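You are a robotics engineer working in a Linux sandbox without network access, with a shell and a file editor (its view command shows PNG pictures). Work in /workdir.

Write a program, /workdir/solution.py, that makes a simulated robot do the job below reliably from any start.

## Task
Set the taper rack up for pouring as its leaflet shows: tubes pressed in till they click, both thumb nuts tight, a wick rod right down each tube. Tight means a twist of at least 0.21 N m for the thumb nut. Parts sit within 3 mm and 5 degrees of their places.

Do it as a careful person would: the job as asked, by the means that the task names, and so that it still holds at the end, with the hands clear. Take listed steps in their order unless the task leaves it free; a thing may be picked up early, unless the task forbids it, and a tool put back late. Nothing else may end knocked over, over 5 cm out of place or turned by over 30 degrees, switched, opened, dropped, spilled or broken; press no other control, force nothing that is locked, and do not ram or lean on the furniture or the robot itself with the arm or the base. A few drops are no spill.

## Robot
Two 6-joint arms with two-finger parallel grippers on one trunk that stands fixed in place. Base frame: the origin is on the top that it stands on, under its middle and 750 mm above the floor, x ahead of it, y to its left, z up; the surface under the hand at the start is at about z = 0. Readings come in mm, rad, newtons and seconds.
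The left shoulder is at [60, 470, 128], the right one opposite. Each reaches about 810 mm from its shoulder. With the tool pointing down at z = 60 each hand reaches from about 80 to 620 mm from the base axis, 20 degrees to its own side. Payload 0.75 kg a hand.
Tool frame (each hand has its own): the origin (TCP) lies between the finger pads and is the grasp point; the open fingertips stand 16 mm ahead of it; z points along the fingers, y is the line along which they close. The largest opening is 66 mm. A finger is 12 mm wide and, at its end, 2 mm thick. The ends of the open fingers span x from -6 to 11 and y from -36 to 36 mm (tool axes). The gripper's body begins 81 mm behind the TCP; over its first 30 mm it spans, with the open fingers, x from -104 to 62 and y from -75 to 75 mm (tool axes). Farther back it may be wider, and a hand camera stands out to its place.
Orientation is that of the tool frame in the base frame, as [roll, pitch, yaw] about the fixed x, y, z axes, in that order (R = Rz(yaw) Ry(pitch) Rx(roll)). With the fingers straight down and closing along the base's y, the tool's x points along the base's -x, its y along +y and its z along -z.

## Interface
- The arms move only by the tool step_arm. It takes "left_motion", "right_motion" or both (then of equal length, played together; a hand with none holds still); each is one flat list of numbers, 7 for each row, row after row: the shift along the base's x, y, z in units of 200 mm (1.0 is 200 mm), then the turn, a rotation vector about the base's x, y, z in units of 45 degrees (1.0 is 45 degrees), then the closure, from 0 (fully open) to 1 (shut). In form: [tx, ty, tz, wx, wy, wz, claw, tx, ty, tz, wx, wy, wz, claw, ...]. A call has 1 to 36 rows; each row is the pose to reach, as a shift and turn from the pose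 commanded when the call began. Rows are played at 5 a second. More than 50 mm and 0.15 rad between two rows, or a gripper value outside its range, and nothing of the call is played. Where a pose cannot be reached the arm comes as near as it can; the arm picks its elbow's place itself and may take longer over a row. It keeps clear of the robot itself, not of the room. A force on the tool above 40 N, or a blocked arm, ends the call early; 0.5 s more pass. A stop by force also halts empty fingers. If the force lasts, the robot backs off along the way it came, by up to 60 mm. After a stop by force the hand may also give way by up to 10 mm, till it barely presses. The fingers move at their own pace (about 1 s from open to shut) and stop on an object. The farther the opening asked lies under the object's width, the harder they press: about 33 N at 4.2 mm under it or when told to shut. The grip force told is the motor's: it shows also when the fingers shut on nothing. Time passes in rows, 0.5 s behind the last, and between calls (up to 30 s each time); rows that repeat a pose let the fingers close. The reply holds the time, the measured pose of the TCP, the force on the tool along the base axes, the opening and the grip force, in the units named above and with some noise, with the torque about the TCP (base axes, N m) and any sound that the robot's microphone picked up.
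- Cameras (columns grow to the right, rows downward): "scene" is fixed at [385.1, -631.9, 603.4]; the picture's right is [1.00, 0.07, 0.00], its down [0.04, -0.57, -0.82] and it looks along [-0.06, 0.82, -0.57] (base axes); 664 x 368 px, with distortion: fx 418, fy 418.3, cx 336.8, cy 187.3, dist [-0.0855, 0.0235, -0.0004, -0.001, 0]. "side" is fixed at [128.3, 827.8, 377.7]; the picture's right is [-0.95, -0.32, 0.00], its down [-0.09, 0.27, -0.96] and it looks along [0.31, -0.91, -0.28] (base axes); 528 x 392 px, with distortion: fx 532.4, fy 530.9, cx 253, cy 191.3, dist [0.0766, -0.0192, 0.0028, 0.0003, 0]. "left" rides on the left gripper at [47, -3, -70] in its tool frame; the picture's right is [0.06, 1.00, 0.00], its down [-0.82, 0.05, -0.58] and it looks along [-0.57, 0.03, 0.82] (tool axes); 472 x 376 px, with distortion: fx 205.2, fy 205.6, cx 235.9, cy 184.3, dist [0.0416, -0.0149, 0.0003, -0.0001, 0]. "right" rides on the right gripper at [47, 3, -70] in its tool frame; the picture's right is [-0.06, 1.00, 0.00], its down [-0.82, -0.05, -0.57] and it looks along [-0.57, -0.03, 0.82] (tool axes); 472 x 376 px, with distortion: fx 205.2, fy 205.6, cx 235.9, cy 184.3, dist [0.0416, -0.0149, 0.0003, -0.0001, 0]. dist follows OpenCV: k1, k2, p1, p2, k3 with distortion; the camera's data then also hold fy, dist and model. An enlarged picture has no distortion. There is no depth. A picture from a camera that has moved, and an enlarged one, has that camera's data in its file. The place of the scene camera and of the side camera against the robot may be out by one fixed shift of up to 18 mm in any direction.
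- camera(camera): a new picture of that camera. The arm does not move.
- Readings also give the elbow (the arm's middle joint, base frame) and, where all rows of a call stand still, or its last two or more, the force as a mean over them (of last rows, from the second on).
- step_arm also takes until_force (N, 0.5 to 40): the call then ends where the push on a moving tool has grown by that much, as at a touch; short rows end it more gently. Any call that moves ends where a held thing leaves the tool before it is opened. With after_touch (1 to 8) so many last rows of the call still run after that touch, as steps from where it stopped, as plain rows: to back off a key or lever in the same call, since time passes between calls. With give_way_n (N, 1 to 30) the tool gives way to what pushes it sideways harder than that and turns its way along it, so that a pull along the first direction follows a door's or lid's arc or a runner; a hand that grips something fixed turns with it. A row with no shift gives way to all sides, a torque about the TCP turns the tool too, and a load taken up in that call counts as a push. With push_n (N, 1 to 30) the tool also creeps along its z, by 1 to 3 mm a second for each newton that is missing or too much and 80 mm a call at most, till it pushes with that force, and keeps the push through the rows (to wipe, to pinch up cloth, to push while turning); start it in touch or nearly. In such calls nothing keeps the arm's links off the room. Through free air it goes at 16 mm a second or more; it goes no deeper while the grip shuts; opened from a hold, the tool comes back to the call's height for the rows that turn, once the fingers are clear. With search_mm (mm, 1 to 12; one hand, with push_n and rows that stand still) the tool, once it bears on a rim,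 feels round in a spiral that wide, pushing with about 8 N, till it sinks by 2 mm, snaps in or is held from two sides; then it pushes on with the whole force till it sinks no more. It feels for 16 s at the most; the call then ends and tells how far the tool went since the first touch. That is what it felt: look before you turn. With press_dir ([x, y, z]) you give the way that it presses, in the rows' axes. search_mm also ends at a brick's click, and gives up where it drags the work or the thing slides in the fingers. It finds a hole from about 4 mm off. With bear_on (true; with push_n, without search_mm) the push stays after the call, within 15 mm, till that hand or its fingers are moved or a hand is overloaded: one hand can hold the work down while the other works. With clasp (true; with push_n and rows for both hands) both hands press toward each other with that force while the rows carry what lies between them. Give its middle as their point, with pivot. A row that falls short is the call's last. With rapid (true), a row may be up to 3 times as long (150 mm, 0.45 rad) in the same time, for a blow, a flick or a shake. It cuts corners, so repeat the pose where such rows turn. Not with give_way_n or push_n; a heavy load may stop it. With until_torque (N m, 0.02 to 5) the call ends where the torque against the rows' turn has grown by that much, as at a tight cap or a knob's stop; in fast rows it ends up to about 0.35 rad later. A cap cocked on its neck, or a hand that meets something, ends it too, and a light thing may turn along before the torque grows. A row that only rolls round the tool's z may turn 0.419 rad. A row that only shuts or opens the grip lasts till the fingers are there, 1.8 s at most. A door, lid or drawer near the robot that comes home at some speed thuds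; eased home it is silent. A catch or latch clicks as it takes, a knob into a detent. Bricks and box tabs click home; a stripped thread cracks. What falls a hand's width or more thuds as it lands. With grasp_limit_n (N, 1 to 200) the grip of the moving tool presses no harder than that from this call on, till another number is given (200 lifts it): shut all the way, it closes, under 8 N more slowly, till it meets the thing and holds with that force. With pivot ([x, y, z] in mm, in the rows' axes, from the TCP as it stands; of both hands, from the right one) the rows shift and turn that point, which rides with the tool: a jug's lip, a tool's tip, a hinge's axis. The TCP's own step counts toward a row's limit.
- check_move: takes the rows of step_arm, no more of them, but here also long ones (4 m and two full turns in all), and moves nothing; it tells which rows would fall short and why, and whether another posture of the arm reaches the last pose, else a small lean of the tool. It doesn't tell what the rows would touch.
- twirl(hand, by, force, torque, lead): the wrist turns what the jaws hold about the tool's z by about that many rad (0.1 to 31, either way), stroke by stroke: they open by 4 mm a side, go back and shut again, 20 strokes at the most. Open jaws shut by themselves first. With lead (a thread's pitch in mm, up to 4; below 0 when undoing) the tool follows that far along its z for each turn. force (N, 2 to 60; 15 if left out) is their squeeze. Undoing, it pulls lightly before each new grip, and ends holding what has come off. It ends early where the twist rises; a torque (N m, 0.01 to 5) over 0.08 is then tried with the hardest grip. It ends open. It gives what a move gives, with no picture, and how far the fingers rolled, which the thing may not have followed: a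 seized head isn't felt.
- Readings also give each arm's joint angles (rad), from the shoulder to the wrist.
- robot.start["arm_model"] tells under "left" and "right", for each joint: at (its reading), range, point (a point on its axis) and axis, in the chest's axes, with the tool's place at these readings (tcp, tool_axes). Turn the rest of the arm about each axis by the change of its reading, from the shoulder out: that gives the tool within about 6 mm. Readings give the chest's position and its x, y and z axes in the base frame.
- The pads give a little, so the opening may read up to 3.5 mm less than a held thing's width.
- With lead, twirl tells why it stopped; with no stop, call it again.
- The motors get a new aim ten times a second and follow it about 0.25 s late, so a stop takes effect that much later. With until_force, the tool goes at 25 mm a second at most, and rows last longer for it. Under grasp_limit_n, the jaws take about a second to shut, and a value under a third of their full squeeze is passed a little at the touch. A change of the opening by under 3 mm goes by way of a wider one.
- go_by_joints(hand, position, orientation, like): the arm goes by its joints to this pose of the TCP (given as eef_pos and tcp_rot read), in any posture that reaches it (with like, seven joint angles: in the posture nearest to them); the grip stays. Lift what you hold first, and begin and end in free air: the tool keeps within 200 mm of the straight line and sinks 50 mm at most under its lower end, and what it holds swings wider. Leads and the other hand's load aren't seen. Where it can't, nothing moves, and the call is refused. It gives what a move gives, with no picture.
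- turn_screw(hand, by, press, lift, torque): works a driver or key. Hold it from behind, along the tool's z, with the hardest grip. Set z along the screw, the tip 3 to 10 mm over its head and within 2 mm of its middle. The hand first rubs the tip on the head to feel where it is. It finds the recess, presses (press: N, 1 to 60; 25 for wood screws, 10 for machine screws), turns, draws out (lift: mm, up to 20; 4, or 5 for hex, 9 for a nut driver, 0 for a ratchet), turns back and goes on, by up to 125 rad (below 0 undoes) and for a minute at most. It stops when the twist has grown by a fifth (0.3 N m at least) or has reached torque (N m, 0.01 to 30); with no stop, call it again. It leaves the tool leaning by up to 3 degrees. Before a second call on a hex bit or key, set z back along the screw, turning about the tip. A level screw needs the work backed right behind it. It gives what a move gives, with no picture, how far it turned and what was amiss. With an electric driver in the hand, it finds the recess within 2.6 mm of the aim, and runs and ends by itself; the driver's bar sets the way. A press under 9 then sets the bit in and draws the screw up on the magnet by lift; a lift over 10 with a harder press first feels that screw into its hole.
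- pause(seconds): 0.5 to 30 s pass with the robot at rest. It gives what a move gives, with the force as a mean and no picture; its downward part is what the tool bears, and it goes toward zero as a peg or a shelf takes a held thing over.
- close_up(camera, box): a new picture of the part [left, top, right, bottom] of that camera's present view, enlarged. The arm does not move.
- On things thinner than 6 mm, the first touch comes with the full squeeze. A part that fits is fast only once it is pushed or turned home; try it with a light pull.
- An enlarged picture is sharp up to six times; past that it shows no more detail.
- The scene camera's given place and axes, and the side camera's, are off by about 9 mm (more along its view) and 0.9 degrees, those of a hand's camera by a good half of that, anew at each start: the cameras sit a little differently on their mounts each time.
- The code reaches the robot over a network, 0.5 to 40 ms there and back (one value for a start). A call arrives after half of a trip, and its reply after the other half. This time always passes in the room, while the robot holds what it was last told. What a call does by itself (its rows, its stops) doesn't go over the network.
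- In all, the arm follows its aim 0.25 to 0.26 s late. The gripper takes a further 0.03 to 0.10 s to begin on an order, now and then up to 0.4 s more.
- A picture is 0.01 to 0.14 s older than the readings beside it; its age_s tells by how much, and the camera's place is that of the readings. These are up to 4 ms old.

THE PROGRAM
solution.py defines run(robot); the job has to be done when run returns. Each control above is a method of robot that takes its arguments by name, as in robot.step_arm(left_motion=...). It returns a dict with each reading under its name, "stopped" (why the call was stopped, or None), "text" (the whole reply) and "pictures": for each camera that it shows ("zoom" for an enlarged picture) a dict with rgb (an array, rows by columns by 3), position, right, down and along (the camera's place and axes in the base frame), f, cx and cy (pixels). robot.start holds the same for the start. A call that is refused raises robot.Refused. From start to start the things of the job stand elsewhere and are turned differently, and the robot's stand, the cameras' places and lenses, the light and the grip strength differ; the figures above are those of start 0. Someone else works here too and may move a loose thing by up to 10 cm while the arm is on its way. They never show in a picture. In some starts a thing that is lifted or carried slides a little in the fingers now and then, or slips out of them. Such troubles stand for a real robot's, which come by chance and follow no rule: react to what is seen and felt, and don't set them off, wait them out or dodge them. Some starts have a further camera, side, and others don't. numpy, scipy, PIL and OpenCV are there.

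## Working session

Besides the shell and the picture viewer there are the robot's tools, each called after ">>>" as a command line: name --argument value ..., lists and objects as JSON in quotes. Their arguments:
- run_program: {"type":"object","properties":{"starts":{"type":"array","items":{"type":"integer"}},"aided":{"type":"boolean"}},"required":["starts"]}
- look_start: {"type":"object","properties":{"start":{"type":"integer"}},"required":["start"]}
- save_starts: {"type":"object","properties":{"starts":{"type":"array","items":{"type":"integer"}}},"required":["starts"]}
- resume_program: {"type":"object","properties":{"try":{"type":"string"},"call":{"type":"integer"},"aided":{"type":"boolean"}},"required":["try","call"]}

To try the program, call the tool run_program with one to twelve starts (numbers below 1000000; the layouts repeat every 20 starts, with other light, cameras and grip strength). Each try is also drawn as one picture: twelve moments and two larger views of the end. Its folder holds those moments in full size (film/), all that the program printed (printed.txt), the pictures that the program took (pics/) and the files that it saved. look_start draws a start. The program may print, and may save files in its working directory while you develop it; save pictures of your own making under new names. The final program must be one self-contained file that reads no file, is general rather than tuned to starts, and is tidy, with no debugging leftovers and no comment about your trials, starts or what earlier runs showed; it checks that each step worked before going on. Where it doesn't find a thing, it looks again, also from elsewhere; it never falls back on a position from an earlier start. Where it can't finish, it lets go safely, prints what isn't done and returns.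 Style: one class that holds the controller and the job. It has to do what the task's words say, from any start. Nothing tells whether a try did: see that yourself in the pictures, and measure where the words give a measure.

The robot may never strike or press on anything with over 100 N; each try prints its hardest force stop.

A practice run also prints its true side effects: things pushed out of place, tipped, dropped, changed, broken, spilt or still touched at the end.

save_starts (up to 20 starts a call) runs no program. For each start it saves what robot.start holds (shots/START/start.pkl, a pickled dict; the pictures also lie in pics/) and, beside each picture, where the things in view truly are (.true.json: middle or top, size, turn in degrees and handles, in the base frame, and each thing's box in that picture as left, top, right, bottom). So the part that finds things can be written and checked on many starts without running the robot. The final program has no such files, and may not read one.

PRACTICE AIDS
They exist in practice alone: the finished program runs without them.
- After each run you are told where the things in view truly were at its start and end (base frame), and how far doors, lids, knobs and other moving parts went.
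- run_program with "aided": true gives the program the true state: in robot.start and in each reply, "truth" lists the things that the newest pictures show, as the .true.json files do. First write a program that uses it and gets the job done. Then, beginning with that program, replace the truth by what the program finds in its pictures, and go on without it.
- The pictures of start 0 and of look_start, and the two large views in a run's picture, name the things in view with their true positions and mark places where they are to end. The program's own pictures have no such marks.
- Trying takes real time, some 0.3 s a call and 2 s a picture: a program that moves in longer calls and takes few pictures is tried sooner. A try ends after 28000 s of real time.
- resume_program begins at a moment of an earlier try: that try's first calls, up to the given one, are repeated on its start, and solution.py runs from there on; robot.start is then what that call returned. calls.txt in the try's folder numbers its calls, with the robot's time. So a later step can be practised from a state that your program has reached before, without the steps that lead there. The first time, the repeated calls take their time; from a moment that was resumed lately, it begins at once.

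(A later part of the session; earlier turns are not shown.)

```bash
cd /workdir; cat src/3shapes.py src/8dev.py x_a.py x_drop2.py lib.py show.py
```

```text
# The parts, each in its own frame: z up, from the table for things that stand, from the top for tubes and rods.

HOLES, POSTS, SLOTS = (-60, -20, 20, 60), (-115, 115), ((-28, -28), (-28, 28), (28, 28), (28, -28))
BASE_TOP, SHOULDER_TOP, TUBE_TOP, STUD_TOP = 20.0, 98.0, 105.2, 118.0
PLATE_TOP, ROD_TOP, TUBE_LENGTH, ROD_LENGTH, PITCH = 106.0, 138.0, 96.0, 126.0, 1.25


def finger_shape(gap):
    edges = []
    for side in (-1, 1):
        outer, near, far = np.array([[8.28, gap / 2 + 1.61, 16], [8.28, gap / 2, 16], [-1.65, gap / 2, 16]])
        corners = np.array([outer + (7.8, 18, -40), outer, near, far, far + (-23.7, 6.6, -65)]) * (1, side, 1)
        edges += [line(corners[0], corners[1], 2), line(corners[2], corners[3], 1.5), line(corners[3], corners[4], 2.5)]
    return edges, []


def finger_mask(shot, mount, gap):
    hull = np.array([[8.3, 1.6, 16], [8.3, 0, 16], [-1.7, 0, 16], [-27, 7, -55], [18, 26, -35], [24, 40, -45],
                     [10, 70, -70], [-27, 50, -80], [-27, 7, -80]]) + (0, gap / 2, 0)
    mask, lens = np.zeros(shot['rgb'].shape[:2], np.uint8), {key: shot[key] for key in ('f', 'cx', 'cy')}
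    for side in (-1, 1):
        corners = carry(inv(mount), hull * (1, side, 1))
        corners[:, 2] = np.maximum(corners[:, 2], 5)
        cv2.fillConvexPoly(mask, cv2.convexHull(np.round(pixels(lens, corners)).astype(np.int32)), 1)
    return cv2.dilate(mask, np.ones((7, 7))) > 0


def rack_shape():
    edges = frame(135, 30, 2) + frame(134.8, 29.9, 19.6) + [ring(x, 0, 19.85, 8.05) for x in HOLES]
    solids = [box((-134.3, -29.3, 2), (134.3, 29.3, 19.6))]
    for x in POSTS:
        edges += [flanks(x, 0, 24, 96, 7.9), ring(x, 0, 19.9, 7.9, 16), ring(x, 0, 97.8, 7.9),
                  flanks(x, 0, 100, 116, 3.9, 3), ring(x, 0, STUD_TOP, 2.9, 12)]
        solids += [drum(x, 0, BASE_TOP, 97.8, 7.9), drum(x, 0, SHOULDER_TOP, 116.5, 3.9)]
    return edges, solids


def stud_shape():
    return [flanks(0, 0, -11, -2, 3.9, 1.5), ring(0, 0, 0, 2.9)], [drum(0, 0, -12, -1.5, 3.9)]


def trough_shape():
    def rim(half_x, half_y, z):
        return ([line((i * half_x, -20, z), (i * half_x, 20, z)) for i in (-1, 1)]
                + [line((-72, j * half_y, z), (72, j * half_y, z)) for j in (-1, 1)])

    edges = frame(130, 24.8, 0) + rim(78.7, 24.8, 19.6) + rim(76.3, 22.35, 19.6) + rim(76.3, 22.35, 7.6)
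    edges += rim(78.7, 24.8, 7.6)[:2] + [ring(x, 0, 7.6, 12) for x in HOLES] + [ring(x, 0, 7.6, 4.8) for x in POSTS]
    solids = [box((-130, -24.8, 0), (130, 24.8, 7.6))]
    for i in (-1, 1):
        edges += [line((i * 130, -24.8, 7.6), (i * 130, 24.8, 7.6))]
        edges += [line((i * 130, j * 24.8, 7.6), (i * 80, j * 24.8, 7.6)) for j in (-1, 1)]
        solids += [box((-78.7, i * 23.6 - 1.25, 0), (78.7, i * 23.6 + 1.25, 19.6)),
                   box((i * 77.5 - 1.25, -24.8, 0), (i * 77.5 + 1.25, 24.8, 19.6))]
    return edges, solids


def block_shape(height):
    return slab(50, 50, 0, height, 4), [box((-50, -50, 0), (50, 50, height))]


def tube_shape():
    edges = [flanks(0, 0, -84, -2, 10.95, 4), ring(0, 0, 0, 8.5), ring(0, 0, -0.5, 10.8), ring(0, 0, -85, 10.9),
             flanks(0, 0, -94, -86, 7.3, 2), ring(0, 0, -TUBE_LENGTH, 5.5, 16)]
    return edges, [drum(0, 0, -85, 0, 10.95), drum(0, 0, -TUBE_LENGTH, -85, 6.5)]


def rod_shape():
    edges = [flanks(0, 0, -16, -2, 5.9, 1.5), ring(0, 0, 0, 4.5), ring(0, 0, -1.7, 5.9), ring(0, 0, -17.6, 5.9),
             flanks(0, 0, -36, -19, 1.5, 3), flanks(0, 0, -123, -56, 1.5, 5)]
    return edges, [drum(0, 0, -17.6, -1.7, 5.9), drum(0, 0, -48, -37, 7), drum(0, 0, -ROD_LENGTH, -18, 1.5)]


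def nut_shape():
    head = [ring(0, 0, 16, 13.05, 36), ring(0, 0, 16, 4.3), flanks(0, 0, 6, 15, 13.7, 2), ring(0, 0, 5.8, 13.9, 36)]
    collar = [ring(0, 0, 5, 13.1, 36), ring(0, 0, 4.3, 9.1), flanks(0, 0, 0, 4.3, 9.1, 2), ring(0, 0, 0, 9.1)]
    solids = [drum(0, 0, 5.8, 15.3, 13.6), drum(0, 0, 5, 5.8, 13.1), drum(0, 0, 0, 5, 9.1)]
    return head + collar + [ring(0, 0, 0, 5.2)], solids


def round_part(name, shape, width, profile, skin, holds, **more):
    """profile: (z, radius) from the part's top to its tip; skin: (y, z) of spots that show its colour;
    holds: heights at which it can be gripped, the usual one first."""
    return SimpleNamespace(name=name, shape=shape, width=width, profile=np.array(profile, float), holds=holds,
                           tip=UP * profile[-1][0], middle=UP * (profile[0][0] + profile[-1][0]) / 2,
                           skin=np.array([(0, side * y, z) for y, z in skin for side in (-1, 1)], float), **more)


# For tubes and rods also: the height of the top when let go in the rack, the room needed above that, the arm's
# longest stretch there, the tool's tilts and side turn in degrees, and the jaws' opening in the block and the rack.
TUBE = round_part('tube', tube_shape(), 22, [(0, 11), (-85, 11), (-86, 7), (-TUBE_LENGTH, 6)],
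                  [(5, -45), (5, -15), (5, -75)], (-15, -26, -42, -58, -74),
                  level=TUBE_TOP, headroom=30, most=580, tilts=range(0, 56, 5), span=90, gaps=(40, 30))
ROD = round_part('rod', rod_shape(), 12, [(0, 6), (-50, 6), (-ROD_LENGTH, 1.5)],
                 [(2, -9), (2, -4), (2, -14), (3, -40), (3, -45)], (-9,),
                 level=163.0, headroom=65, most=610, tilts=range(15, 56, 5), span=40, gaps=(26, 26))
NUT = round_part('nut', nut_shape(), 27.8, [(16, 13.7), (5.6, 13.7), (4.4, 9), (0, 9)], [(9, 10), (12, 7), (12, 15), (7.5, 1)], (10.3,))
TROUGH = SimpleNamespace(name='trough', shape=trough_shape(), width=49.6, tip=0 * UP)


def underside(part, where):
    """The height of a round part's lowest point."""
    return (carry(where, part.profile[:, :1] * UP)[:, 2] - part.profile[:, 1] * np.hypot(*where[:2, 2])).min()


def joined(shape, part, place, with_edges=True):
    """A shape with a part added at a place."""
    place = np.array(place, float)
    edges = [(edge[0], edge[1] + place, edge[2]) if edge[0] == 'fixed'
             else (edge[0], edge[1] + place[:2], edge[2], edge[3] + place[2]) for edge in part[0] if with_edges]
    solids = [(kind, low + place, high + (place if kind == 'box' else UP * place)) for kind, low, high in part[1]]
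    return shape[0] + edges, shape[1] + solids


def surface(solids):
    """Points on the solids, dense enough to test the hand against."""
    points = []
    for kind, low, high in solids:
        if kind == 'drum':
            points += [ring(*low[:2], z, high[0], 12)[1] for z in np.arange(high[2], low[2], -12)]
        else:
            x, y = np.meshgrid(*(np.linspace(a, b, int((b - a) / 8) + 2) for a, b in zip(low[:2], high[:2])))
            points.append(np.c_[x.ravel(), y.ravel(), np.full(x.size, high[2])])
    return np.vstack(points)


def robot_surface(arms):
    """Points on the robot's mast, which leans back, and on the feet of its arms."""
    mast = [drum(-10, 0, 40, 70, 60)] + [drum(8 - 0.3 * z, 0, z - 1, z, 45) for z in range(90, 400, 25)]
    return surface(mast + [drum(*arm.shoulder[:2], z - 1, z, 100 if z < 20 else 60) for arm in arms for z in range(12, 140, 25)])


def on_leaflet(spots):
    """Points of the leaning leaflet, from their place (to the left, up) on its sheet; the origin is amid its foot."""
    return np.asarray(spots) @ np.array([[0, 1, 0], [0.454, 0, 0.891]])


def clearance(tool, gap, points):
    """Least distance from the gripper at this pose to the points; below zero where one lies inside it."""
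    x, y, z = carry(inv(tool), points).T
    back, y = 16 - z, np.abs(y)
    finger = [np.maximum(x - 9 - 0.2 * back, -0.94 * (x + 3 + 0.37 * back)),
              np.maximum(0.9 * (y - gap / 2 - 2 - 0.5 * back), gap / 2 - y), np.maximum(-back, back - 97)]
    body = [np.abs(x + 21) - 83, y - 75, z + 81]
    camera = [np.abs(x - 52) - 22, y - 25, z + 56]
    sides = np.array([finger, body, camera])
    return (np.linalg.norm(np.maximum(sides, 0), axis=1) + np.minimum(sides.max(1), 0)).min(initial=99)


def hand_corners(tool):
    """The corners of the gripper's body and of its camera."""
    return carry(tool, [(-104, -75, -81), (-104, 75, -81), (62, -75, -81), (62, 75, -81), (74, 0, -56)])


def footprint_gap(thing, where, points):
    """Level distance from a thing's outline to each point."""
    return np.linalg.norm(np.maximum(np.abs(carry(inv(where), points)[:, :2]) - thing.size[:2], 0), axis=1)


import pickle,time,traceback
np.set_printoptions(precision=2,suppress=True,linewidth=200)
U6=np.r_[[1/DEG]*3,1,1,1]
class Dev(Job):
    def __init__(s,robot,ck=None):
        s.log=[];s.pics=[];s.t0=time.time();s.n=0;s.fits=[];s.quiet=0;s.cnt={}
        if ck: s.__dict__.update(pickle.loads(ck));s.robot=robot;print('resumed',s.n,robot.start.get('clock'),s.reading['clock'])
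        else: Job.__init__(s,robot)
        s.log.append(dict(name='start',kw={},r={k:v for k,v in robot.start.items() if k!='pictures'},n=s.n))
    def say(s,*a):print(f'#{s.n} t{s.reading["clock"]:.0f}',*a)
    def check(s,name):
        s.say('CHECKPOINT',name)
        pickle.dump({k:v for k,v in s.__dict__.items() if k not in('robot','log','pics','fits','t0')},open(f'ck_{name}.pkl','wb'))
    def call(s,name,**kw):
        s.n+=1;r=Job.call(s,name,**kw)
        s.log.append(dict(name=name,kw=kw,r={k:v for k,v in r.items() if k!='pictures'},n=s.n))
        for c,p in r.get('pictures',{}).items():
            s.pics.append(dict(p,hand=kw.get('camera'),n=s.n,tag=getattr(s,'tag',None),r={k:v for k,v in s.reading.items() if k not in('pictures','text')}))
        s.truths(r)
        if r.get('stopped') or r.get('heard'):s.say('  ',name,'STOP',str(r.get('stopped')).split('; the commanded')[0].replace('the force on the tool changed by as much as was asked','until_force'),'HEARD',r.get('heard'))
        return r
    def shoot(s,arm,points=None):
        sh=Job.shoot(s,arm,points);sh['n']=s.n;s.pics[-1].update(mount=arm.mount,camera=s.camera(sh));return sh
    def fit(s,shape,expected,cov,shots,blockers=()):
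        f=Job.fit(s,shape,expected,cov,shots,blockers);s.share=f[1];s.moved=twist_of(inv(expected)@f[0])*U6
        s.fits.append(dict(shape=shape,expected=expected,cov=cov,ns=[x['n'] for x in shots],blockers=blockers,seen=f[0],share=f[1],who=traceback.extract_stack()[-2].name));return f
    def locate(s,thing,shots,*a,**k):
        ok=Job.locate(s,thing,shots,*a,**k);s.say('locate',shots[0]['arm'].hand,thing.name,ok,'%.2f'%s.share,s.state[thing.index]*[1,1,1/DEG],'moved',s.moved);return ok
    def spot(s,*a,**k):
        r=Job.spot(s,*a,**k);s.say('  spot %.2f'%s.share,s.moved);return r
    def check_load(s,arm,*a,**k):
        r=Job.check_load(s,arm,*a,**k);s.say('  load %.2f'%s.share,s.moved,'tip',s.tip(arm),'lean %.1f'%(lean_of(arm.load.held)/DEG));return r
    def check_lean(s,arm):
        a=lean_of(arm.load.held);Job.check_lean(s,arm);W=s.tool(arm)@arm.load.held
        s.say('  lean %.1f -> %.1f'%(a/DEG,lean_of(arm.load.held)/DEG),'centre',carry(W,arm.load.part.middle),'tilt %.1f'%(np.arccos(W[2,2])/DEG))
    def descend(s,arm,path,f):
        r=Job.descend(s,arm,path,f);s.say('  descend',r,apart(path[-1],s.tool(arm))*U6);return r
    def settle(s,arm,goal,points,*a,**k):
        n=s.n;Job.settle(s,arm,goal,points,*a,**k);s.say('  settle',s.n-n,(carry(s.tool(arm),points)-carry(goal,points)).ravel(),'stretch %.0f tilt %.0f'%(stretch(arm,goal),np.arccos(min(1,-goal[2,2]))/DEG))
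    def lift(s,arm,h,*a,**k):
        T=s.tool(arm);Job.lift(s,arm,h,*a,**k);s.say('  lift',h,apart(T,s.tool(arm))*U6,'gap',s.sense(arm,'finger_gap'),'grip',s.sense(arm,'gripper_force'),'F',s.sense(arm,'ft_force'))
    def grasp(s,arm,goal,*a,**k):
        Job.grasp(s,arm,goal,*a,**k);nm=arm.load.part.name;s.cnt[nm]=s.cnt.get(nm,0)+1;s.pending=list(s.drops.get((nm,s.cnt[nm]),()));s.say('  grasp miss',apart(goal,s.tool(arm))*U6,'held',arm.load.held[:3,3])
    def sink(s,arm,*a,**k):
        T=s.tool(arm);r=Job.sink(s,arm,*a,**k);s.say('  sink',a,apart(T,s.tool(arm))[3:],'F',s.sense(arm,'ft_force'),'latched',s.latched);return r
    def true_up(s,x,seen):
        s.stud=x;s.say('  true_up',carry(inv(s.on_rack(x,STUD_TOP)),seen[:3,3]));Job.true_up(s,x,seen)
    def check_nut_grip(s,arm):
        s.say('  over stud',carry(inv(s.on_rack(getattr(s,'stud',115),PLATE_TOP))@s.tool(arm),s.tip(arm)),'gap',s.sense(arm,'finger_gap'),'grip',s.sense(arm,'gripper_force'));Job.check_nut_grip(s,arm)
    def check_seat(s,arm,part,x,z,cov):
        r=Job.check_seat(s,arm,part,x,z,cov);print('seat',part.name,x,None if r is None else carry(inv(s.on_rack(x,z)),r[:3,3]).round(1));return r
    def scan(s,part,point,*a):
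        t=time.time();r=Job.scan(s,part,point,*a);s.say('  scan',part.name,point,a,'%.1fs'%(time.time()-t),*['%.2f %s %s;'%(c,carry(w,part.middle).round(),w[:3,2]) for c,w in r[0][:4]]);return r
    def confirm(s,part,point):
        r=Job.confirm(s,part,point);s.say('  confirm',None if r is None else (carry(r,part.middle),r[:3,2]));return r
    def plan_grip(s,arm,part,where,ch):
        t=time.time();r=Job.plan_grip(s,arm,part,where,ch);s.say('  plan_grip',arm.hand,len(ch),'%.1f'%r[0],None if r[1] is None else ('lean %.0f tilt %.0f'%(lean_of(inv(r[1])@where)/DEG,np.arccos(min(1,-r[1][2,2]))/DEG),(inv(where)@r[1])[:3,3]),'%.1fs'%(time.time()-t));return r
    def set_down(s,arm,goal,*a):
        s.say('  set_down',arm.hand,goal[:3,3],goal[:3,2]);r=Job.set_down(s,arm,goal,*a);s.say('  down at',r[:3,3],r[:3,2]);return r
    drops={};pending=None
    def glide(s,arm,end,pace,**k):
        if arm.load and s.pending:
            s.pending[0]-=1
            if s.pending[0]<0:
                f=s.pending[1];s.pending=None;a=s.angles(arm);Job.glide(s,arm,a+f*(end-a),pace,**k)
                print('forced drop',arm.load.part.name,s.tool(arm)[:3,3].round());s.jaws(arm,arm.load.part.width+20);s.call('pause',seconds=.5);s.jaws(arm,0)
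        return Job.glide(s,arm,end,pace,**k)
    def roll(s,arm,angle,*a,**k):
        r=Job.roll(s,arm,angle,*a,**k)
        if angle>0:s.tell(arm,'stroke %.1f roll %.0f %s'%(angle,np.degrees(s.angles(arm)[5]),[t['yaw'] for t in s.reading.get('truth',[]) if t['name']=='rack base' or t['name']=='thumb nut' and np.linalg.norm(t['centre']-s.read(arm)[:3,3])<40]))
        return r
    def tighten(s,arm,x):
        n=len(s.log);r=Job.tighten(s,arm,x);m=[l['kw']['until_torque'] for l in s.log[n:] if 'until_torque' in l['kw']];print('twist',m[-1:],r);return r
    def persist(s,step,*a,**k):
        def wrapped():
            if step.__name__!='press_tubes' or s.latched<len(s.tubes_in):s.say('=====',step.__name__)
            return step()
        return Job.persist(s,wrapped,*a,**k)
    def truths(s,r):
        for t in r.get('truth',[]):
            k=(t['name'],tuple(t['centre']),t['tilt'])
            if k not in s.__dict__.setdefault('seen_truth',set()):
                s.seen_truth.add(k)
                if s.n>40:print('      TRUE',t['name'],t['centre'],t['yaw'],t['tilt'],t['foot_top_z'])
    def tell(s,a,tag):
        s.say('  ',tag,'F',s.sense(a,'ft_force'),'M',s.sense(a,'moment'),'gap',s.sense(a,'finger_gap'))
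    def true(s,*names):
        for t in s.call('camera',camera='scene').get('truth',[]):
            if t['name'] in names:print('   TRUE',t['name'],t['centre'],t['yaw'],t['tilt'],t['foot_top_z'])
    def save(s):
        for p in s.pics:p['rgb']=cv2.imencode('.png',p['rgb'])[1]
        pickle.dump(s.log,open('log.pkl','wb'));pickle.dump(s.pics,open('pics.pkl','wb'));pickle.dump(s.fits,open('fits.pkl','wb'))
CK=None
def run(robot):
    import io,contextlib
    s=Dev(robot,CK);out=io.StringIO();res='ok'
    with contextlib.redirect_stdout(out):
        try: res=experiment(s) or res
        except Exception as e: print(traceback.format_exc());res=repr(e)
    open('out.txt','w').write(out.getvalue());s.save();print(res,'wall %.0f clock %.0f'%(time.time()-s.t0,s.reading['clock']),'latched',s.latched,*[l for l in out.getvalue().split('\n') if l[:1].isalpha() and not l.startswith('seat')],sep=' | ')
def experiment(s):
    s.run()
def experiment(s):
    rng=np.random.default_rng(int(abs(s.reading['left_eef_pos'][0]*10+s.reading['right_eef_pos'][1]*100+s.reading['pictures']['left']['rgb'].sum())))
    def d():
        k=int(rng.choice([0,0,1,2]));return k,round(rng.uniform(*[(.5,1),(.2,1),(.1,.5)][k]),2)
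    s.drops={('tube',int(rng.integers(1,5))):d(),('nut',int(rng.integers(1,3))):d(),('rod',int(rng.integers(1,5))):d()}
    if rng.random()<.5:s.drops['trough',1]=(int(rng.integers(2)),round(rng.uniform(.5,1),2))
    print('drops',s.drops);s.run()
import pickle,time,glob,sys,json
exec(compile(''.join(open(_f).read() for _f in sorted(glob.glob('/workdir/src/[1-7]*.py'))),'src','exec'))
from mont import mont
np.set_printoptions(precision=2,suppress=True,linewidth=200)
def gam(p,g=.7):return np.ascontiguousarray((255*(p['rgb'][:,:,::-1]/255.)**g).astype('u1'))
def rd(r,h):return pose(r[h+'_eef_pos'],Rotation.from_euler('xyz',r[h+'_tcp_rot']).as_matrix())
def load(run):return pickle.load(open(f'/workdir/runs/{run}/log.pkl','rb')),pickle.load(open(f'/workdir/runs/{run}/pics.pkl','rb'))
def load(run):
    P=pickle.load(open(f'/workdir/runs/{run}/pics.pkl','rb'))
    for p in P:
        if p['rgb'].ndim<3:p['rgb']=cv2.imdecode(p['rgb'],1)
    return pickle.load(open(f'/workdir/runs/{run}/log.pkl','rb')),P
def shot_of(p):
    s=dict(p,image=p['rgb'].astype('f4'),zoom=p['f']/205.2);s['mask']=finger_mask(s,p['mount'],p['r'][p['hand']+'_finger_gap']);return s
def draw(p,items,s=2):
    im=cv2.resize(gam(p,.65),None,fx=s,fy=s,interpolation=cv2.INTER_CUBIC)
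    for (shape,seen,bl),col in zip(items,[(0,255,0),(255,0,255),(255,255,0),(0,0,255),(0,255,255)]*9):
        X=carry(seen,visible_edges(shape,seen,bl)[0]);X=X[in_view(p,X)]
        for u in pixels(p,X):cv2.circle(im,(int(round((u[0]+.5)*s-.5)),int(round((u[1]+.5)*s-.5))),1,col,-1)
    cv2.putText(im,str(p['n']),(5,25),0,.9,(0,255,255),2);return im
def show(run,ns,cols=3,w=620,out='pics/m.png'):
    L,P=load(run);F=pickle.load(open(f'/workdir/runs/{run}/fits.pkl','rb'))
    return [draw(shot_of(p),[(f['shape'],f['seen'],f['blockers']) for f in F if p['n'] in f['ns']]) if 'mount' in p else gam(p) for p in P if p['n'] in ns]
def ofit(shape,e,cov,shots,bl=()):
    rng=np.random.default_rng(0)
    st=[e]+search(shape,e,cov,shots[0],bl,rng);b=max((refine(shape,x,e,cov,shots[:1],bl) for x in st),key=lambda f:f[1])
    return refine(shape,b[0],e,cov,shots,bl)
def tune(mk,x0,cases,steps=(.5,.25,.1)):
    x=np.array(x0,float);sc=lambda x:np.mean([refine(mk(*x),st,e,c,sh,bl)[1] for st,e,c,sh,bl in cases]);b=sc(x);print('start',b)
    for d in steps:
        for _ in range(4):
            imp=0
            for i in range(len(x)):
                for sg in(1,-1):
                    y=x.copy();y[i]+=sg*d;v=sc(y)
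                    if v>b+1e-4:x,b,imp=y,v,1
            if not imp:break
    print(x,b);return x
def trace(run,a,b,h):
    for l in pickle.load(open(f'/workdir/runs/{run}/log.pkl','rb')):
        r=l['r'];m=l['kw'].get(h+'_motion')
        if a<=l['n']<=b and m:print(l['n'],len(m)//7,np.array(m[-7:-4])*200,'%.2f'%m[-1],r[h+'_eef_pos'],r[h+'_ft_force'],r[h+'_finger_gap'],r[h+'_joint angles'],r.get('heard') or '',r.get('stopped') or '',[k for k in r if not k.startswith(('left_','right_','chest','text','stopped','clock','heard','left j','right j'))])
from lib import *
# show.py run n,n,n [run n,n ...]
ims=sum([show(r,[int(x) for x in ns.split(',')]) for r,ns in zip(sys.argv[1::2],sys.argv[2::2])],[])
c=min(3,len(ims)) if len(ims)!=4 else 2
mont(ims,'pics/m.png',c,{1:900,2:700,3:560}[c])
```

```bash
cd /workdir; sed -n 1,217p src/2vis.py
```

```text
# A shape is a list of edges that show in pictures and a list of solids that hide edges.

def line(a, b, step=6.0):
    a, b = np.array(a, float), np.array(b, float)
    count = max(2, int(np.linalg.norm(b - a) / step))
    return 'fixed', a + np.outer((np.arange(count) + 0.5) / count, b - a), np.tile(unit(b - a), (count, 1))


def ring(x, y, z, radius, count=24):
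    angle = np.arange(count) * 2 * np.pi / count
    cos, sin = np.cos(angle), np.sin(angle)
    return 'fixed', np.c_[x + radius * cos, y + radius * sin, z + 0 * cos], np.c_[-sin, cos, 0 * cos]


def flanks(x, y, low, high, radius, step=5.0):
    count = max(2, int((high - low) / step))
    return 'flanks', np.array([x, y]), radius, low + (high - low) * (np.arange(count) + 0.5) / count


def frame(half_x, half_y, z, step=6.0):
    corners = [(half_x, half_y, z), (-half_x, half_y, z), (-half_x, -half_y, z), (half_x, -half_y, z)]
    return [line(corners[i - 1], corners[i], step) for i in range(4)]


def slab(half_x, half_y, low, high, step=6.0):
    uprights = [line((i * half_x, j * half_y, low), (i * half_x, j * half_y, high), step)
                for i in (-1, 1) for j in (-1, 1)]
    return frame(half_x, half_y, low, step) + frame(half_x, half_y, high, step) + uprights


def box(low, high):
    return 'box', np.array(low, float), np.array(high, float)


def drum(x, y, low, high, radius):
    return 'drum', np.array([x, y, low], float), np.array([radius, radius, high], float)


def edge_points(edges, eye):
    """Points and tangents of the edges as they lie for a camera at eye, and the edge of each."""
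    points, tangents = [], []
    for edge in edges:
        if edge[0] == 'fixed':
            points.append(edge[1])
            tangents.append(edge[2])
            continue
        _, middle, radius, heights = edge
        toward = eye[:2] - middle
        half = np.arccos(min(1.0, radius / (np.linalg.norm(toward) + 1e-9)))
        angle = np.repeat(heading(toward) + np.array([half, -half]), len(heights))
        points.append(np.c_[middle + radius * np.c_[np.cos(angle), np.sin(angle)], np.tile(heights, 2)])
        tangents.append(np.outer(np.repeat([1, -1], len(heights)), UP))
    return np.vstack(points), np.vstack(tangents), np.repeat(np.arange(len(points)), [len(p) for p in points])


def hidden(points, eye, solids, grow=-0.4):
    """Which points lie behind one of the solids, seen from eye."""
    ray, out = eye - points, np.zeros(len(points), bool)
    with np.errstate(all='ignore'):
        for kind, low, high in solids:
            one, two = (low - grow - points) / ray, (high + grow - points) / ray
            enter, leave = np.minimum(one, two), np.maximum(one, two)
            if kind == 'drum':
                off, run = points[:, :2] - low[:2], ray[:, :2]
                a, b = (run * run).sum(1), (off * run).sum(1)
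                root = np.sqrt(b * b - a * ((off * off).sum(1) - (high[0] + grow) ** 2))
                enter[:, :2], leave[:, :2] = ((-b - root) / a)[:, None], ((root - b) / a)[:, None]
            enter, leave = enter.max(1), leave.min(1)
            out |= (enter < leave) & (leave > 0) & (enter < 1)
    return out


# A shot is one picture with its lens data and the mask of the fingers.

def pixels(shot, points):
    depth = np.maximum(points[..., 2], 1.0)
    x, y = points[..., 0] / depth, points[..., 1] / depth
    if 'dist' in shot:
        k1, k2, p1, p2 = (float(k) for k in shot['dist'][:4])
        square = np.minimum(x * x + y * y, 2.5)
        gain = 1 + square * (k1 + square * k2)
        x, y = (x * gain + 2 * p1 * x * y + p2 * (square + 2 * x * x),
                y * gain + 2 * p2 * x * y + p1 * (square + 2 * y * y))
    return np.stack([shot['f'] * x + shot['cx'], shot.get('fy', shot['f']) * y + shot['cy']], -1)


def in_view(shot, points, margin=4):
    spots = pixels(shot, points)
    height, width = shot['mask'].shape
    inside = (points[:, 2] > 10) & (spots > margin).all(1) & (spots < (width - 1 - margin, height - 1 - margin)).all(1)
    inside[inside] = ~shot['mask'][spots[inside, 1].astype(int), spots[inside, 0].astype(int)]
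    return inside


def normals_of(shot, points, tangents):
    return unit(pixels(shot, points + 0.1 * tangents) - pixels(shot, points))[:, ::-1] * (1, -1)


def visible_edges(shape, seen, blockers=()):
    """Edge points, tangents and edge numbers of a shape at pose seen (camera axes) that nothing hides."""
    eye = inv(seen)[:3, 3]
    points, tangents, number = edge_points(shape[0], eye)
    keep = ~hidden(points, eye, shape[1])
    for solids, where, grow in blockers:
        keep &= ~hidden(carry(inv(where) @ seen, points), inv(where)[:3, 3], solids, grow)
    return points[keep], tangents[keep], number[keep]


def nearest_edges(shot, spots, normals, span):
    """Offset along each normal to the likeliest picture edge, and that edge's contrast."""
    steps = np.arange(-np.ceil(span) - 1, np.ceil(span) + 1.1, 0.5)
    along = normals[:, ::-1] * (1, -1)
    profile = 0
    for side in (-1.2, 0, 1.2):
        at = ((spots + side * along)[:, None] + steps[None, :, None] * normals[:, None]).astype(np.float32)
        profile = profile + cv2.remap(shot['image'], at, None, cv2.INTER_CUBIC, borderMode=cv2.BORDER_REPLICATE) / 3
    slope = np.linalg.norm(profile[:, 2:] - profile[:, :-2], axis=2)
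    contrast = slope[:, 1:-1] / (profile[:, 2:-2].mean(2) + 40)
    steps = steps[2:-2]
    peak = (slope[:, 1:-1] >= slope[:, 2:]) & (slope[:, 1:-1] > slope[:, :-2])
    best = (peak * contrast / (contrast + 0.1) * np.exp(-(steps / span) ** 2)).argmax(1)
    row = np.arange(len(spots))
    a, b, c = (slope[row, best + k] for k in range(3))
    offset = steps[best] + np.clip(0.25 * (a - c) / np.minimum(a - 2 * b + c, -1e-6), -0.5, 0.5)
    return offset, (contrast * peak)[row, best]


def edge_field(shot, blur):
    """Strength of sharp picture edges in eight directions, blurred, with a border of zeros."""
    if 'field' not in shot:
        image = cv2.GaussianBlur(np.log(shot['image'] + 20), (0, 0), 0.7)
        dx, dy = cv2.Sobel(image, -1, 1, 0) / 8, cv2.Sobel(image, -1, 0, 1) / 8
        xx, xy, yy = (dx * dx).sum(2), (dx * dy).sum(2), (dy * dy).sum(2)
        across = [np.sqrt(np.abs(xx * np.cos(a) ** 2 + xy * np.sin(2 * a) + yy * np.sin(a) ** 2), dtype=np.float32)
                  for a in np.arange(8) * np.pi / 8]
        layers = np.maximum(np.stack([across[k] - across[k - 4] for k in range(8)], -1), 0)
        layers = np.maximum(layers - cv2.GaussianBlur(layers, (0, 0), 2), 0)
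        shot['field'] = {0: layers / (layers + 0.015) * ~shot['mask'][..., None]}
    if blur not in shot['field']:
        soft = cv2.GaussianBlur(shot['field'][0], (0, 0), blur) * np.sqrt(blur)
        shot['field'][blur] = np.pad(soft, ((1, 1), (1, 1), (0, 0)))
    return shot['field'][blur]


def search(shape, seen, cov, shot, blockers, rng, count=1500):
    """Annealed particle search round the expected pose; returns a few good, distinct poses."""
    points, tangents, _ = visible_edges(shape, seen, blockers)
    keep = carry(seen, points)[:, 2] > 20
    keep[keep] = (np.abs(pixels(shot, carry(seen, points[keep])) - (shot['cx'], shot['cy'])) < 320).all(1)
    if keep.sum() < 10:
        return [seen]
    keep = rng.permutation(np.nonzero(keep)[0])[:160]
    points, tangents = points[keep], tangents[keep]
    normals = normals_of(shot, carry(seen, points), tangents @ seen[:3, :3].T)
    layer = np.round(heading(normals.T) * 8 / np.pi).astype(int) % 8
    root, last = np.linalg.cholesky(cov), np.array(shot['mask'].shape[::-1]) + 1

    def merit(draws, blur):
        twists = draws @ root.T
        axes = (seen[:3, :3] @ Rotation.from_rotvec(twists[:, :3]).as_matrix()).astype(np.float32)
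        moved = points.astype(np.float32) @ axes.transpose(0, 2, 1)
        moved += carry(seen, twists[:, 3:]).astype(np.float32)[:, None]
        at = np.clip((pixels(shot, moved) + 1.5).astype(int), 0, last)
        return edge_field(shot, blur)[at[..., 1], at[..., 0], layer].mean(1) - 0.002 * (draws ** 2).sum(1)

    draws = rng.normal(size=(3 * count, 6))
    for blur in (5, 5, 3, 3, 2, 2, 1, 1):
        elite = draws[np.argsort(-merit(draws, blur))[:count // 15]]
        one, two, three = (elite[rng.integers(len(elite), size=count)] for _ in range(3))
        draws = np.vstack([elite, one + rng.uniform(0, 0.6, (count, 1)) * (two - three)
                           + rng.normal(size=(count, 6)) * 0.01 * blur])
    found = []
    for draw in draws[np.argsort(-merit(draws, 1))[:count // 10]]:
        there = seen @ twisted(root @ draw)
        spots = pixels(shot, carry(there, points))
        if len(found) < 4 and all(np.linalg.norm(spots - other, axis=1).mean() > 2 for _, other in found):
            found.append((there, spots))
    return [there for there, _ in found]


def refine(shape, seen, prior, cov, shots, blockers=(), spans=(4, 2.5, 1.5, 1.5)):
    """Fits a shape's edges to the shots. Returns its pose, the share of edges found and their information."""
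    stiffness, share, information = np.linalg.inv(cov), 0.0, np.zeros((6, 6))
    for span in spans:
        points, tangents, _ = visible_edges(shape, seen, blockers)
        matches, total = [], 0
        for shot in shots:
            keep = np.nonzero(in_view(shot, carry(seen, points)))[0]
            if len(keep) == 0:
                continue
            there, slack = carry(seen, points[keep]), np.sqrt(shot['zoom'])
            spots, normals = pixels(shot, there), normals_of(shot, there, tangents[keep] @ seen[:3, :3].T)
            offset, contrast = nearest_edges(shot, spots, normals, span * slack)
            good = contrast > 0.02
            total += len(keep)
            matches.append((shot, points[keep][good], (spots + offset[:, None] * normals)[good],
                            normals[good] / slack, contrast[good] / (contrast[good] + 0.04)))
        if sum(len(match[1]) for match in matches) < 12:
            return seen, 0.0, np.zeros((6, 6))
        for _ in range(3):
            rows, misses = [], []
            for shot, own, goal, normals, _ in matches:
                there = carry(seen, own)
                spots = pixels(shot, there)
                slope = np.stack([((pixels(shot, there + 0.01 * axis) - spots) * normals).sum(1) * 100
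                                  for axis in seen[:3, :3].T], 1)
                rows.append(np.c_[np.cross(own, slope), slope])
                misses.append(((goal - spots) * normals).sum(1))
            rows, misses = np.vstack(rows), np.concatenate(misses)
            weight = np.concatenate([match[4] for match in matches]) / (1 + (misses / (0.45 * span)) ** 2) ** 2
            information = (rows.T * weight) @ rows
            pull = (rows.T * weight) @ misses - stiffness @ twist_of(inv(prior) @ seen)
            seen = seen @ twisted(np.linalg.solve(information + stiffness, pull))
        share = np.exp(-(misses / 0.8) ** 2).sum() / total
    return seen, share, information
```

```bash
cd /workdir; cp -r src old/src31; grep -v "TRUE\|  spot" runs/040_start121/out.txt | sed -n '/set_trough/,$p' | cut -c1-220 | head -70
```

```text
#256 t418 ===== set_trough
#260 t421 locate left trough True 0.87 [164.61  41.62  60.46] moved [-0.05  0.01  0.09 -0.09 -0.33 -1.11]
#265 t432   settle 1 [ 0.31 -0.34 -0.3 ] stretch 419 tilt 16
#267 t435   grasp miss [-0.18  0.1   0.51  1.3   0.98  0.13] held [ 5.09  0.21 19.96]
#268 t437   lift 45 [ 0.11 -0.02 -0.44 -1.17  1.45 46.09] gap 49.7 grip 25.0 F [-0.2 -0.7 -3.3]
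#272 t445 locate left rack True 0.81 [380.62  18.17 103.33] moved [-0.05  0.05  0.05 -0.74 -0.05  0.  ]
#272 t445   load 0.42 [ 0.16  0.38  0.21 -4.07  0.21  1.25] tip [ 5.09  0.21 19.96] lean 16.4
#279 t462   settle 5 [-0.23 -0.36 -1.89  0.22 -0.26 -0.93] stretch 544 tilt 16
#280 t466   sink (18, 6) [  0.84   0.02 -14.51] F [-0.2  0.   3. ] latched 4
#282 t469   lift 45 [ 0.1  -0.58  0.12  0.63  1.29 45.24] gap 61.6 grip 0.0 F [ 0.8 -0.1 -2. ]
seat trough 0 None
Trying again: the trough does not lie on the posts.
#285 t470 ===== set_trough
seat trough 0 None
#292 t477 locate left trough False 0.36 [404. 176. 102.] moved [  0.     0.    -0.4  -68.46  45.92  -0.03]
#296 t484 locate left trough False 0.15 [472. 100. 120.] moved [ -0.01   0.02  -7.91 -58.45 -35.27   0.07]
#300 t491 locate left trough False 0.19 [484.   0.  96.] moved [ 0.   -0.01  6.75 24.38 39.52 -0.04]
#303 t494 locate left trough False 0.25 [448. 152. 108.] moved [ -0.01   0.01 -13.3  -96.59 -83.84   0.08]
#305 t499 locate left trough False 0.31 [ 416. -140.   30.] moved [  0.03   0.03   9.84 -39.61  15.84  -0.14]
#309 t507 locate left trough False 0.30 [464. 108. 108.] moved [ -0.03   0.01 -24.66 -45.51 -82.39   0.09]
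#315 t520 locate left trough False 0.29 [504.  96.  72.] moved [ -0.01   0.    10.8   -0.28 -58.94  -0.09]
#321 t533 locate left trough False 0.21 [444. 116. 102.] moved [  0.01   0.03   3.2  -25.38  42.15   0.08]
#323 t535 locate left trough False 0.14 [460. 284. 102.] moved [ -0.02   0.02 -10.36 -52.4  -46.25   0.04]
#326 t543 locate left trough False 0.43 [ 356. -388.  174.] moved [  0.4    0.1    9.37 -22.61  80.36   2.97]
#332 t559 locate left trough False 0.31 [496. 104.  72.] moved [ -0.03   0.     9.44   6.13 -65.95   0.05]
#336 t564 locate left trough False 0.22 [356. 224.  96.] moved [ -0.02   0.01   7.39 -95.77  10.5   -0.01]
#342 t575 locate left trough False 0.39 [416.  92.  84.] moved [-0.01  0.   19.87 -6.53 34.03  0.07]
#346 t580 locate left trough False 0.24 [400. 188. 114.] moved [ 0.02  0.   -7.13 -5.85 36.71 -0.19]
#350 t588 locate left trough False 0.35 [392. 164. 102.] moved [  0.02   0.01   0.38 -54.34  15.35  -0.01]
#352 t590 locate left trough False 0.38 [ 456. -140.  102.] moved [ -0.01  -0.03 -12.85 110.66  18.3   -0.09]
Trying again: the arm does not get where it should.
#359 t607 ===== set_trough
seat trough 0 None
#366 t616 locate left trough False 0.39 [404. 176.  96.] moved [ -0.01   0.     6.44 -80.59  35.77  -0.02]
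#370 t622 locate left trough False 0.14 [468. 104. 120.] moved [ -0.01   0.04  -2.58 -47.82 -32.12   0.11]
#374 t629 locate left trough False 0.12 [484.   0.  96.] moved [ 0.03 -0.    8.09 19.21 38.24  0.  ]
#377 t632 locate left trough False 0.22 [448. 152. 108.] moved [  -0.03    0.01  -14.09  -13.92 -111.26    0.01]
#379 t637 locate left trough False 0.30 [ 416. -140.   30.] moved [-0.01  0.01  0.33  1.74 -0.28  0.05]
#383 t644 locate left trough False 0.15 [464. 108. 108.] moved [ -0.01   0.    -9.66 -36.05 -47.07  -0.  ]
#389 t658 locate left trough False 0.26 [476.  36.  60.] moved [ -0.04   0.02   5.55  -4.25 -70.25   0.21]
#392 t664 locate left trough False 0.42 [ 352. -400.  168.] moved [  0.19   0.07   9.71 -30.97  76.     2.19]
#395 t668 locate left trough False 0.26 [ 196. -400.    6.] moved [ -0.16   0.08  -5.15  32.6  -40.21   1.03]
#401 t683 locate left trough False 0.16 [448. 116. 102.] moved [  0.02  -0.     3.55 -17.42  31.83  -0.01]
#403 t685 locate left trough False 0.18 [460. 284. 102.] moved [ -0.02  -0.    -9.81 -37.52 -49.06  -0.03]
#406 t692 locate left trough False 0.47 [ 360. -384.    6.] moved [  -0.74   -0.1    -3.15   14.48 -146.76    5.4 ]
#412 t708 locate left trough False 0.28 [496. 104.  72.] moved [ -0.02   0.    12.01   7.08 -62.13  -0.04]
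#420 t722 locate left trough False 0.55 [420. 112.  84.] moved [ -0.01  -0.    18.95 -66.31  33.45  -0.  ]
#424 t727 locate left trough False 0.19 [400. 188. 114.] moved [  0.01  -0.   -13.42  66.58  31.59  -0.07]
#428 t734 locate left trough False 0.29 [392. 160. 102.] moved [  0.01   0.03   2.09 -47.88   7.31   0.11]
Trying again: the arm does not get where it should.
#435 t749 ===== set_trough
seat trough 0 None
#442 t757 locate left trough False 0.24 [436. 176.  42.] moved [  -0.      0.02   -7.92 -134.08   25.32    0.09]
#446 t764 locate left trough False 0.29 [464. 104. 108.] moved [ -0.06   0.   -19.27 -40.1  -95.15  -0.02]
#451 t772 locate left trough False 0.12 [484.   0.  96.] moved [-0.   -0.01  7.06 -1.33 39.68 -0.08]
#454 t776 locate left trough False 0.30 [448. 152. 108.] moved [  -0.03    0.04  -13.09  -36.11 -106.45    0.06]
#456 t780 locate left trough False 0.29 [ 416. -140.   30.] moved [ 0.07  0.02 10.42 57.54 24.62 -0.36]
#460 t788 locate left trough False 0.31 [464. 104. 108.] moved [ -0.02   0.02 -19.19 -42.42 -98.91   0.07]
#466 t801 locate left trough False 0.24 [496.  64.  60.] moved [ -0.03  -0.02   9.23  55.73 -41.6    0.19]
#470 t808 locate left trough False 0.21 [ 348. -400.  168.] moved [  0.76   0.29  -3.4   37.46 116.43   6.39]
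#473 t812 locate left trough False 0.28 [ 192. -400.    6.] moved [  0.06   0.06 -12.64  30.95 -86.26  -0.92]
#479 t827 locate left trough False 0.22 [444. 116. 102.] moved [ 0.02 -0.    1.78 -7.78 42.78 -0.07]
#481 t830 locate left trough False 0.20 [460. 280. 102.] moved [ -0.02   0.02 -11.07 -55.37 -46.65   0.01]
#484 t837 locate left trough False 0.41 [ 360. -384.    6.] moved [  -0.83    0.07   17.14    6.61 -110.83    5.85]
#490 t853 locate left trough False 0.30 [500. 104.  72.] moved [ -0.02   0.    12.34   6.59 -59.12   0.03]
#498 t866 locate left trough False 0.31 [416.  92.  84.] moved [ -0.     0.01  19.9  -27.49  24.38   0.01]
#502 t871 locate left trough False 0.15 [400. 188. 114.] moved [ -0.01   0.02 -12.6  -20.46  -1.5    0.01]
#506 t879 locate left trough False 0.27 [392. 160. 102.] moved [  0.01   0.01   2.16 -42.54   5.31  -0.11]
#508 t882 locate left trough False 0.34 [ 456. -144.  102.] moved [ -0.01  -0.02 -10.03 108.31  22.46  -0.07]
Trying again: the arm does not get where it should.
```

```bash
cd /workdir; export OMP_NUM_THREADS=1 OPENBLAS_NUM_THREADS=1; python3 show.py 040_start121 271,283,284; ls runs | tail -20
```

```text
035_start29
036_start29
037_start29
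037_start49
037_start61
038_start120
038_start123
039_start120
040_start121
040_start122
040_start124
040_start125
040_start126
040_start127
040_start128
040_start131
040_start132
040_start134
040_start136
040_start139
```

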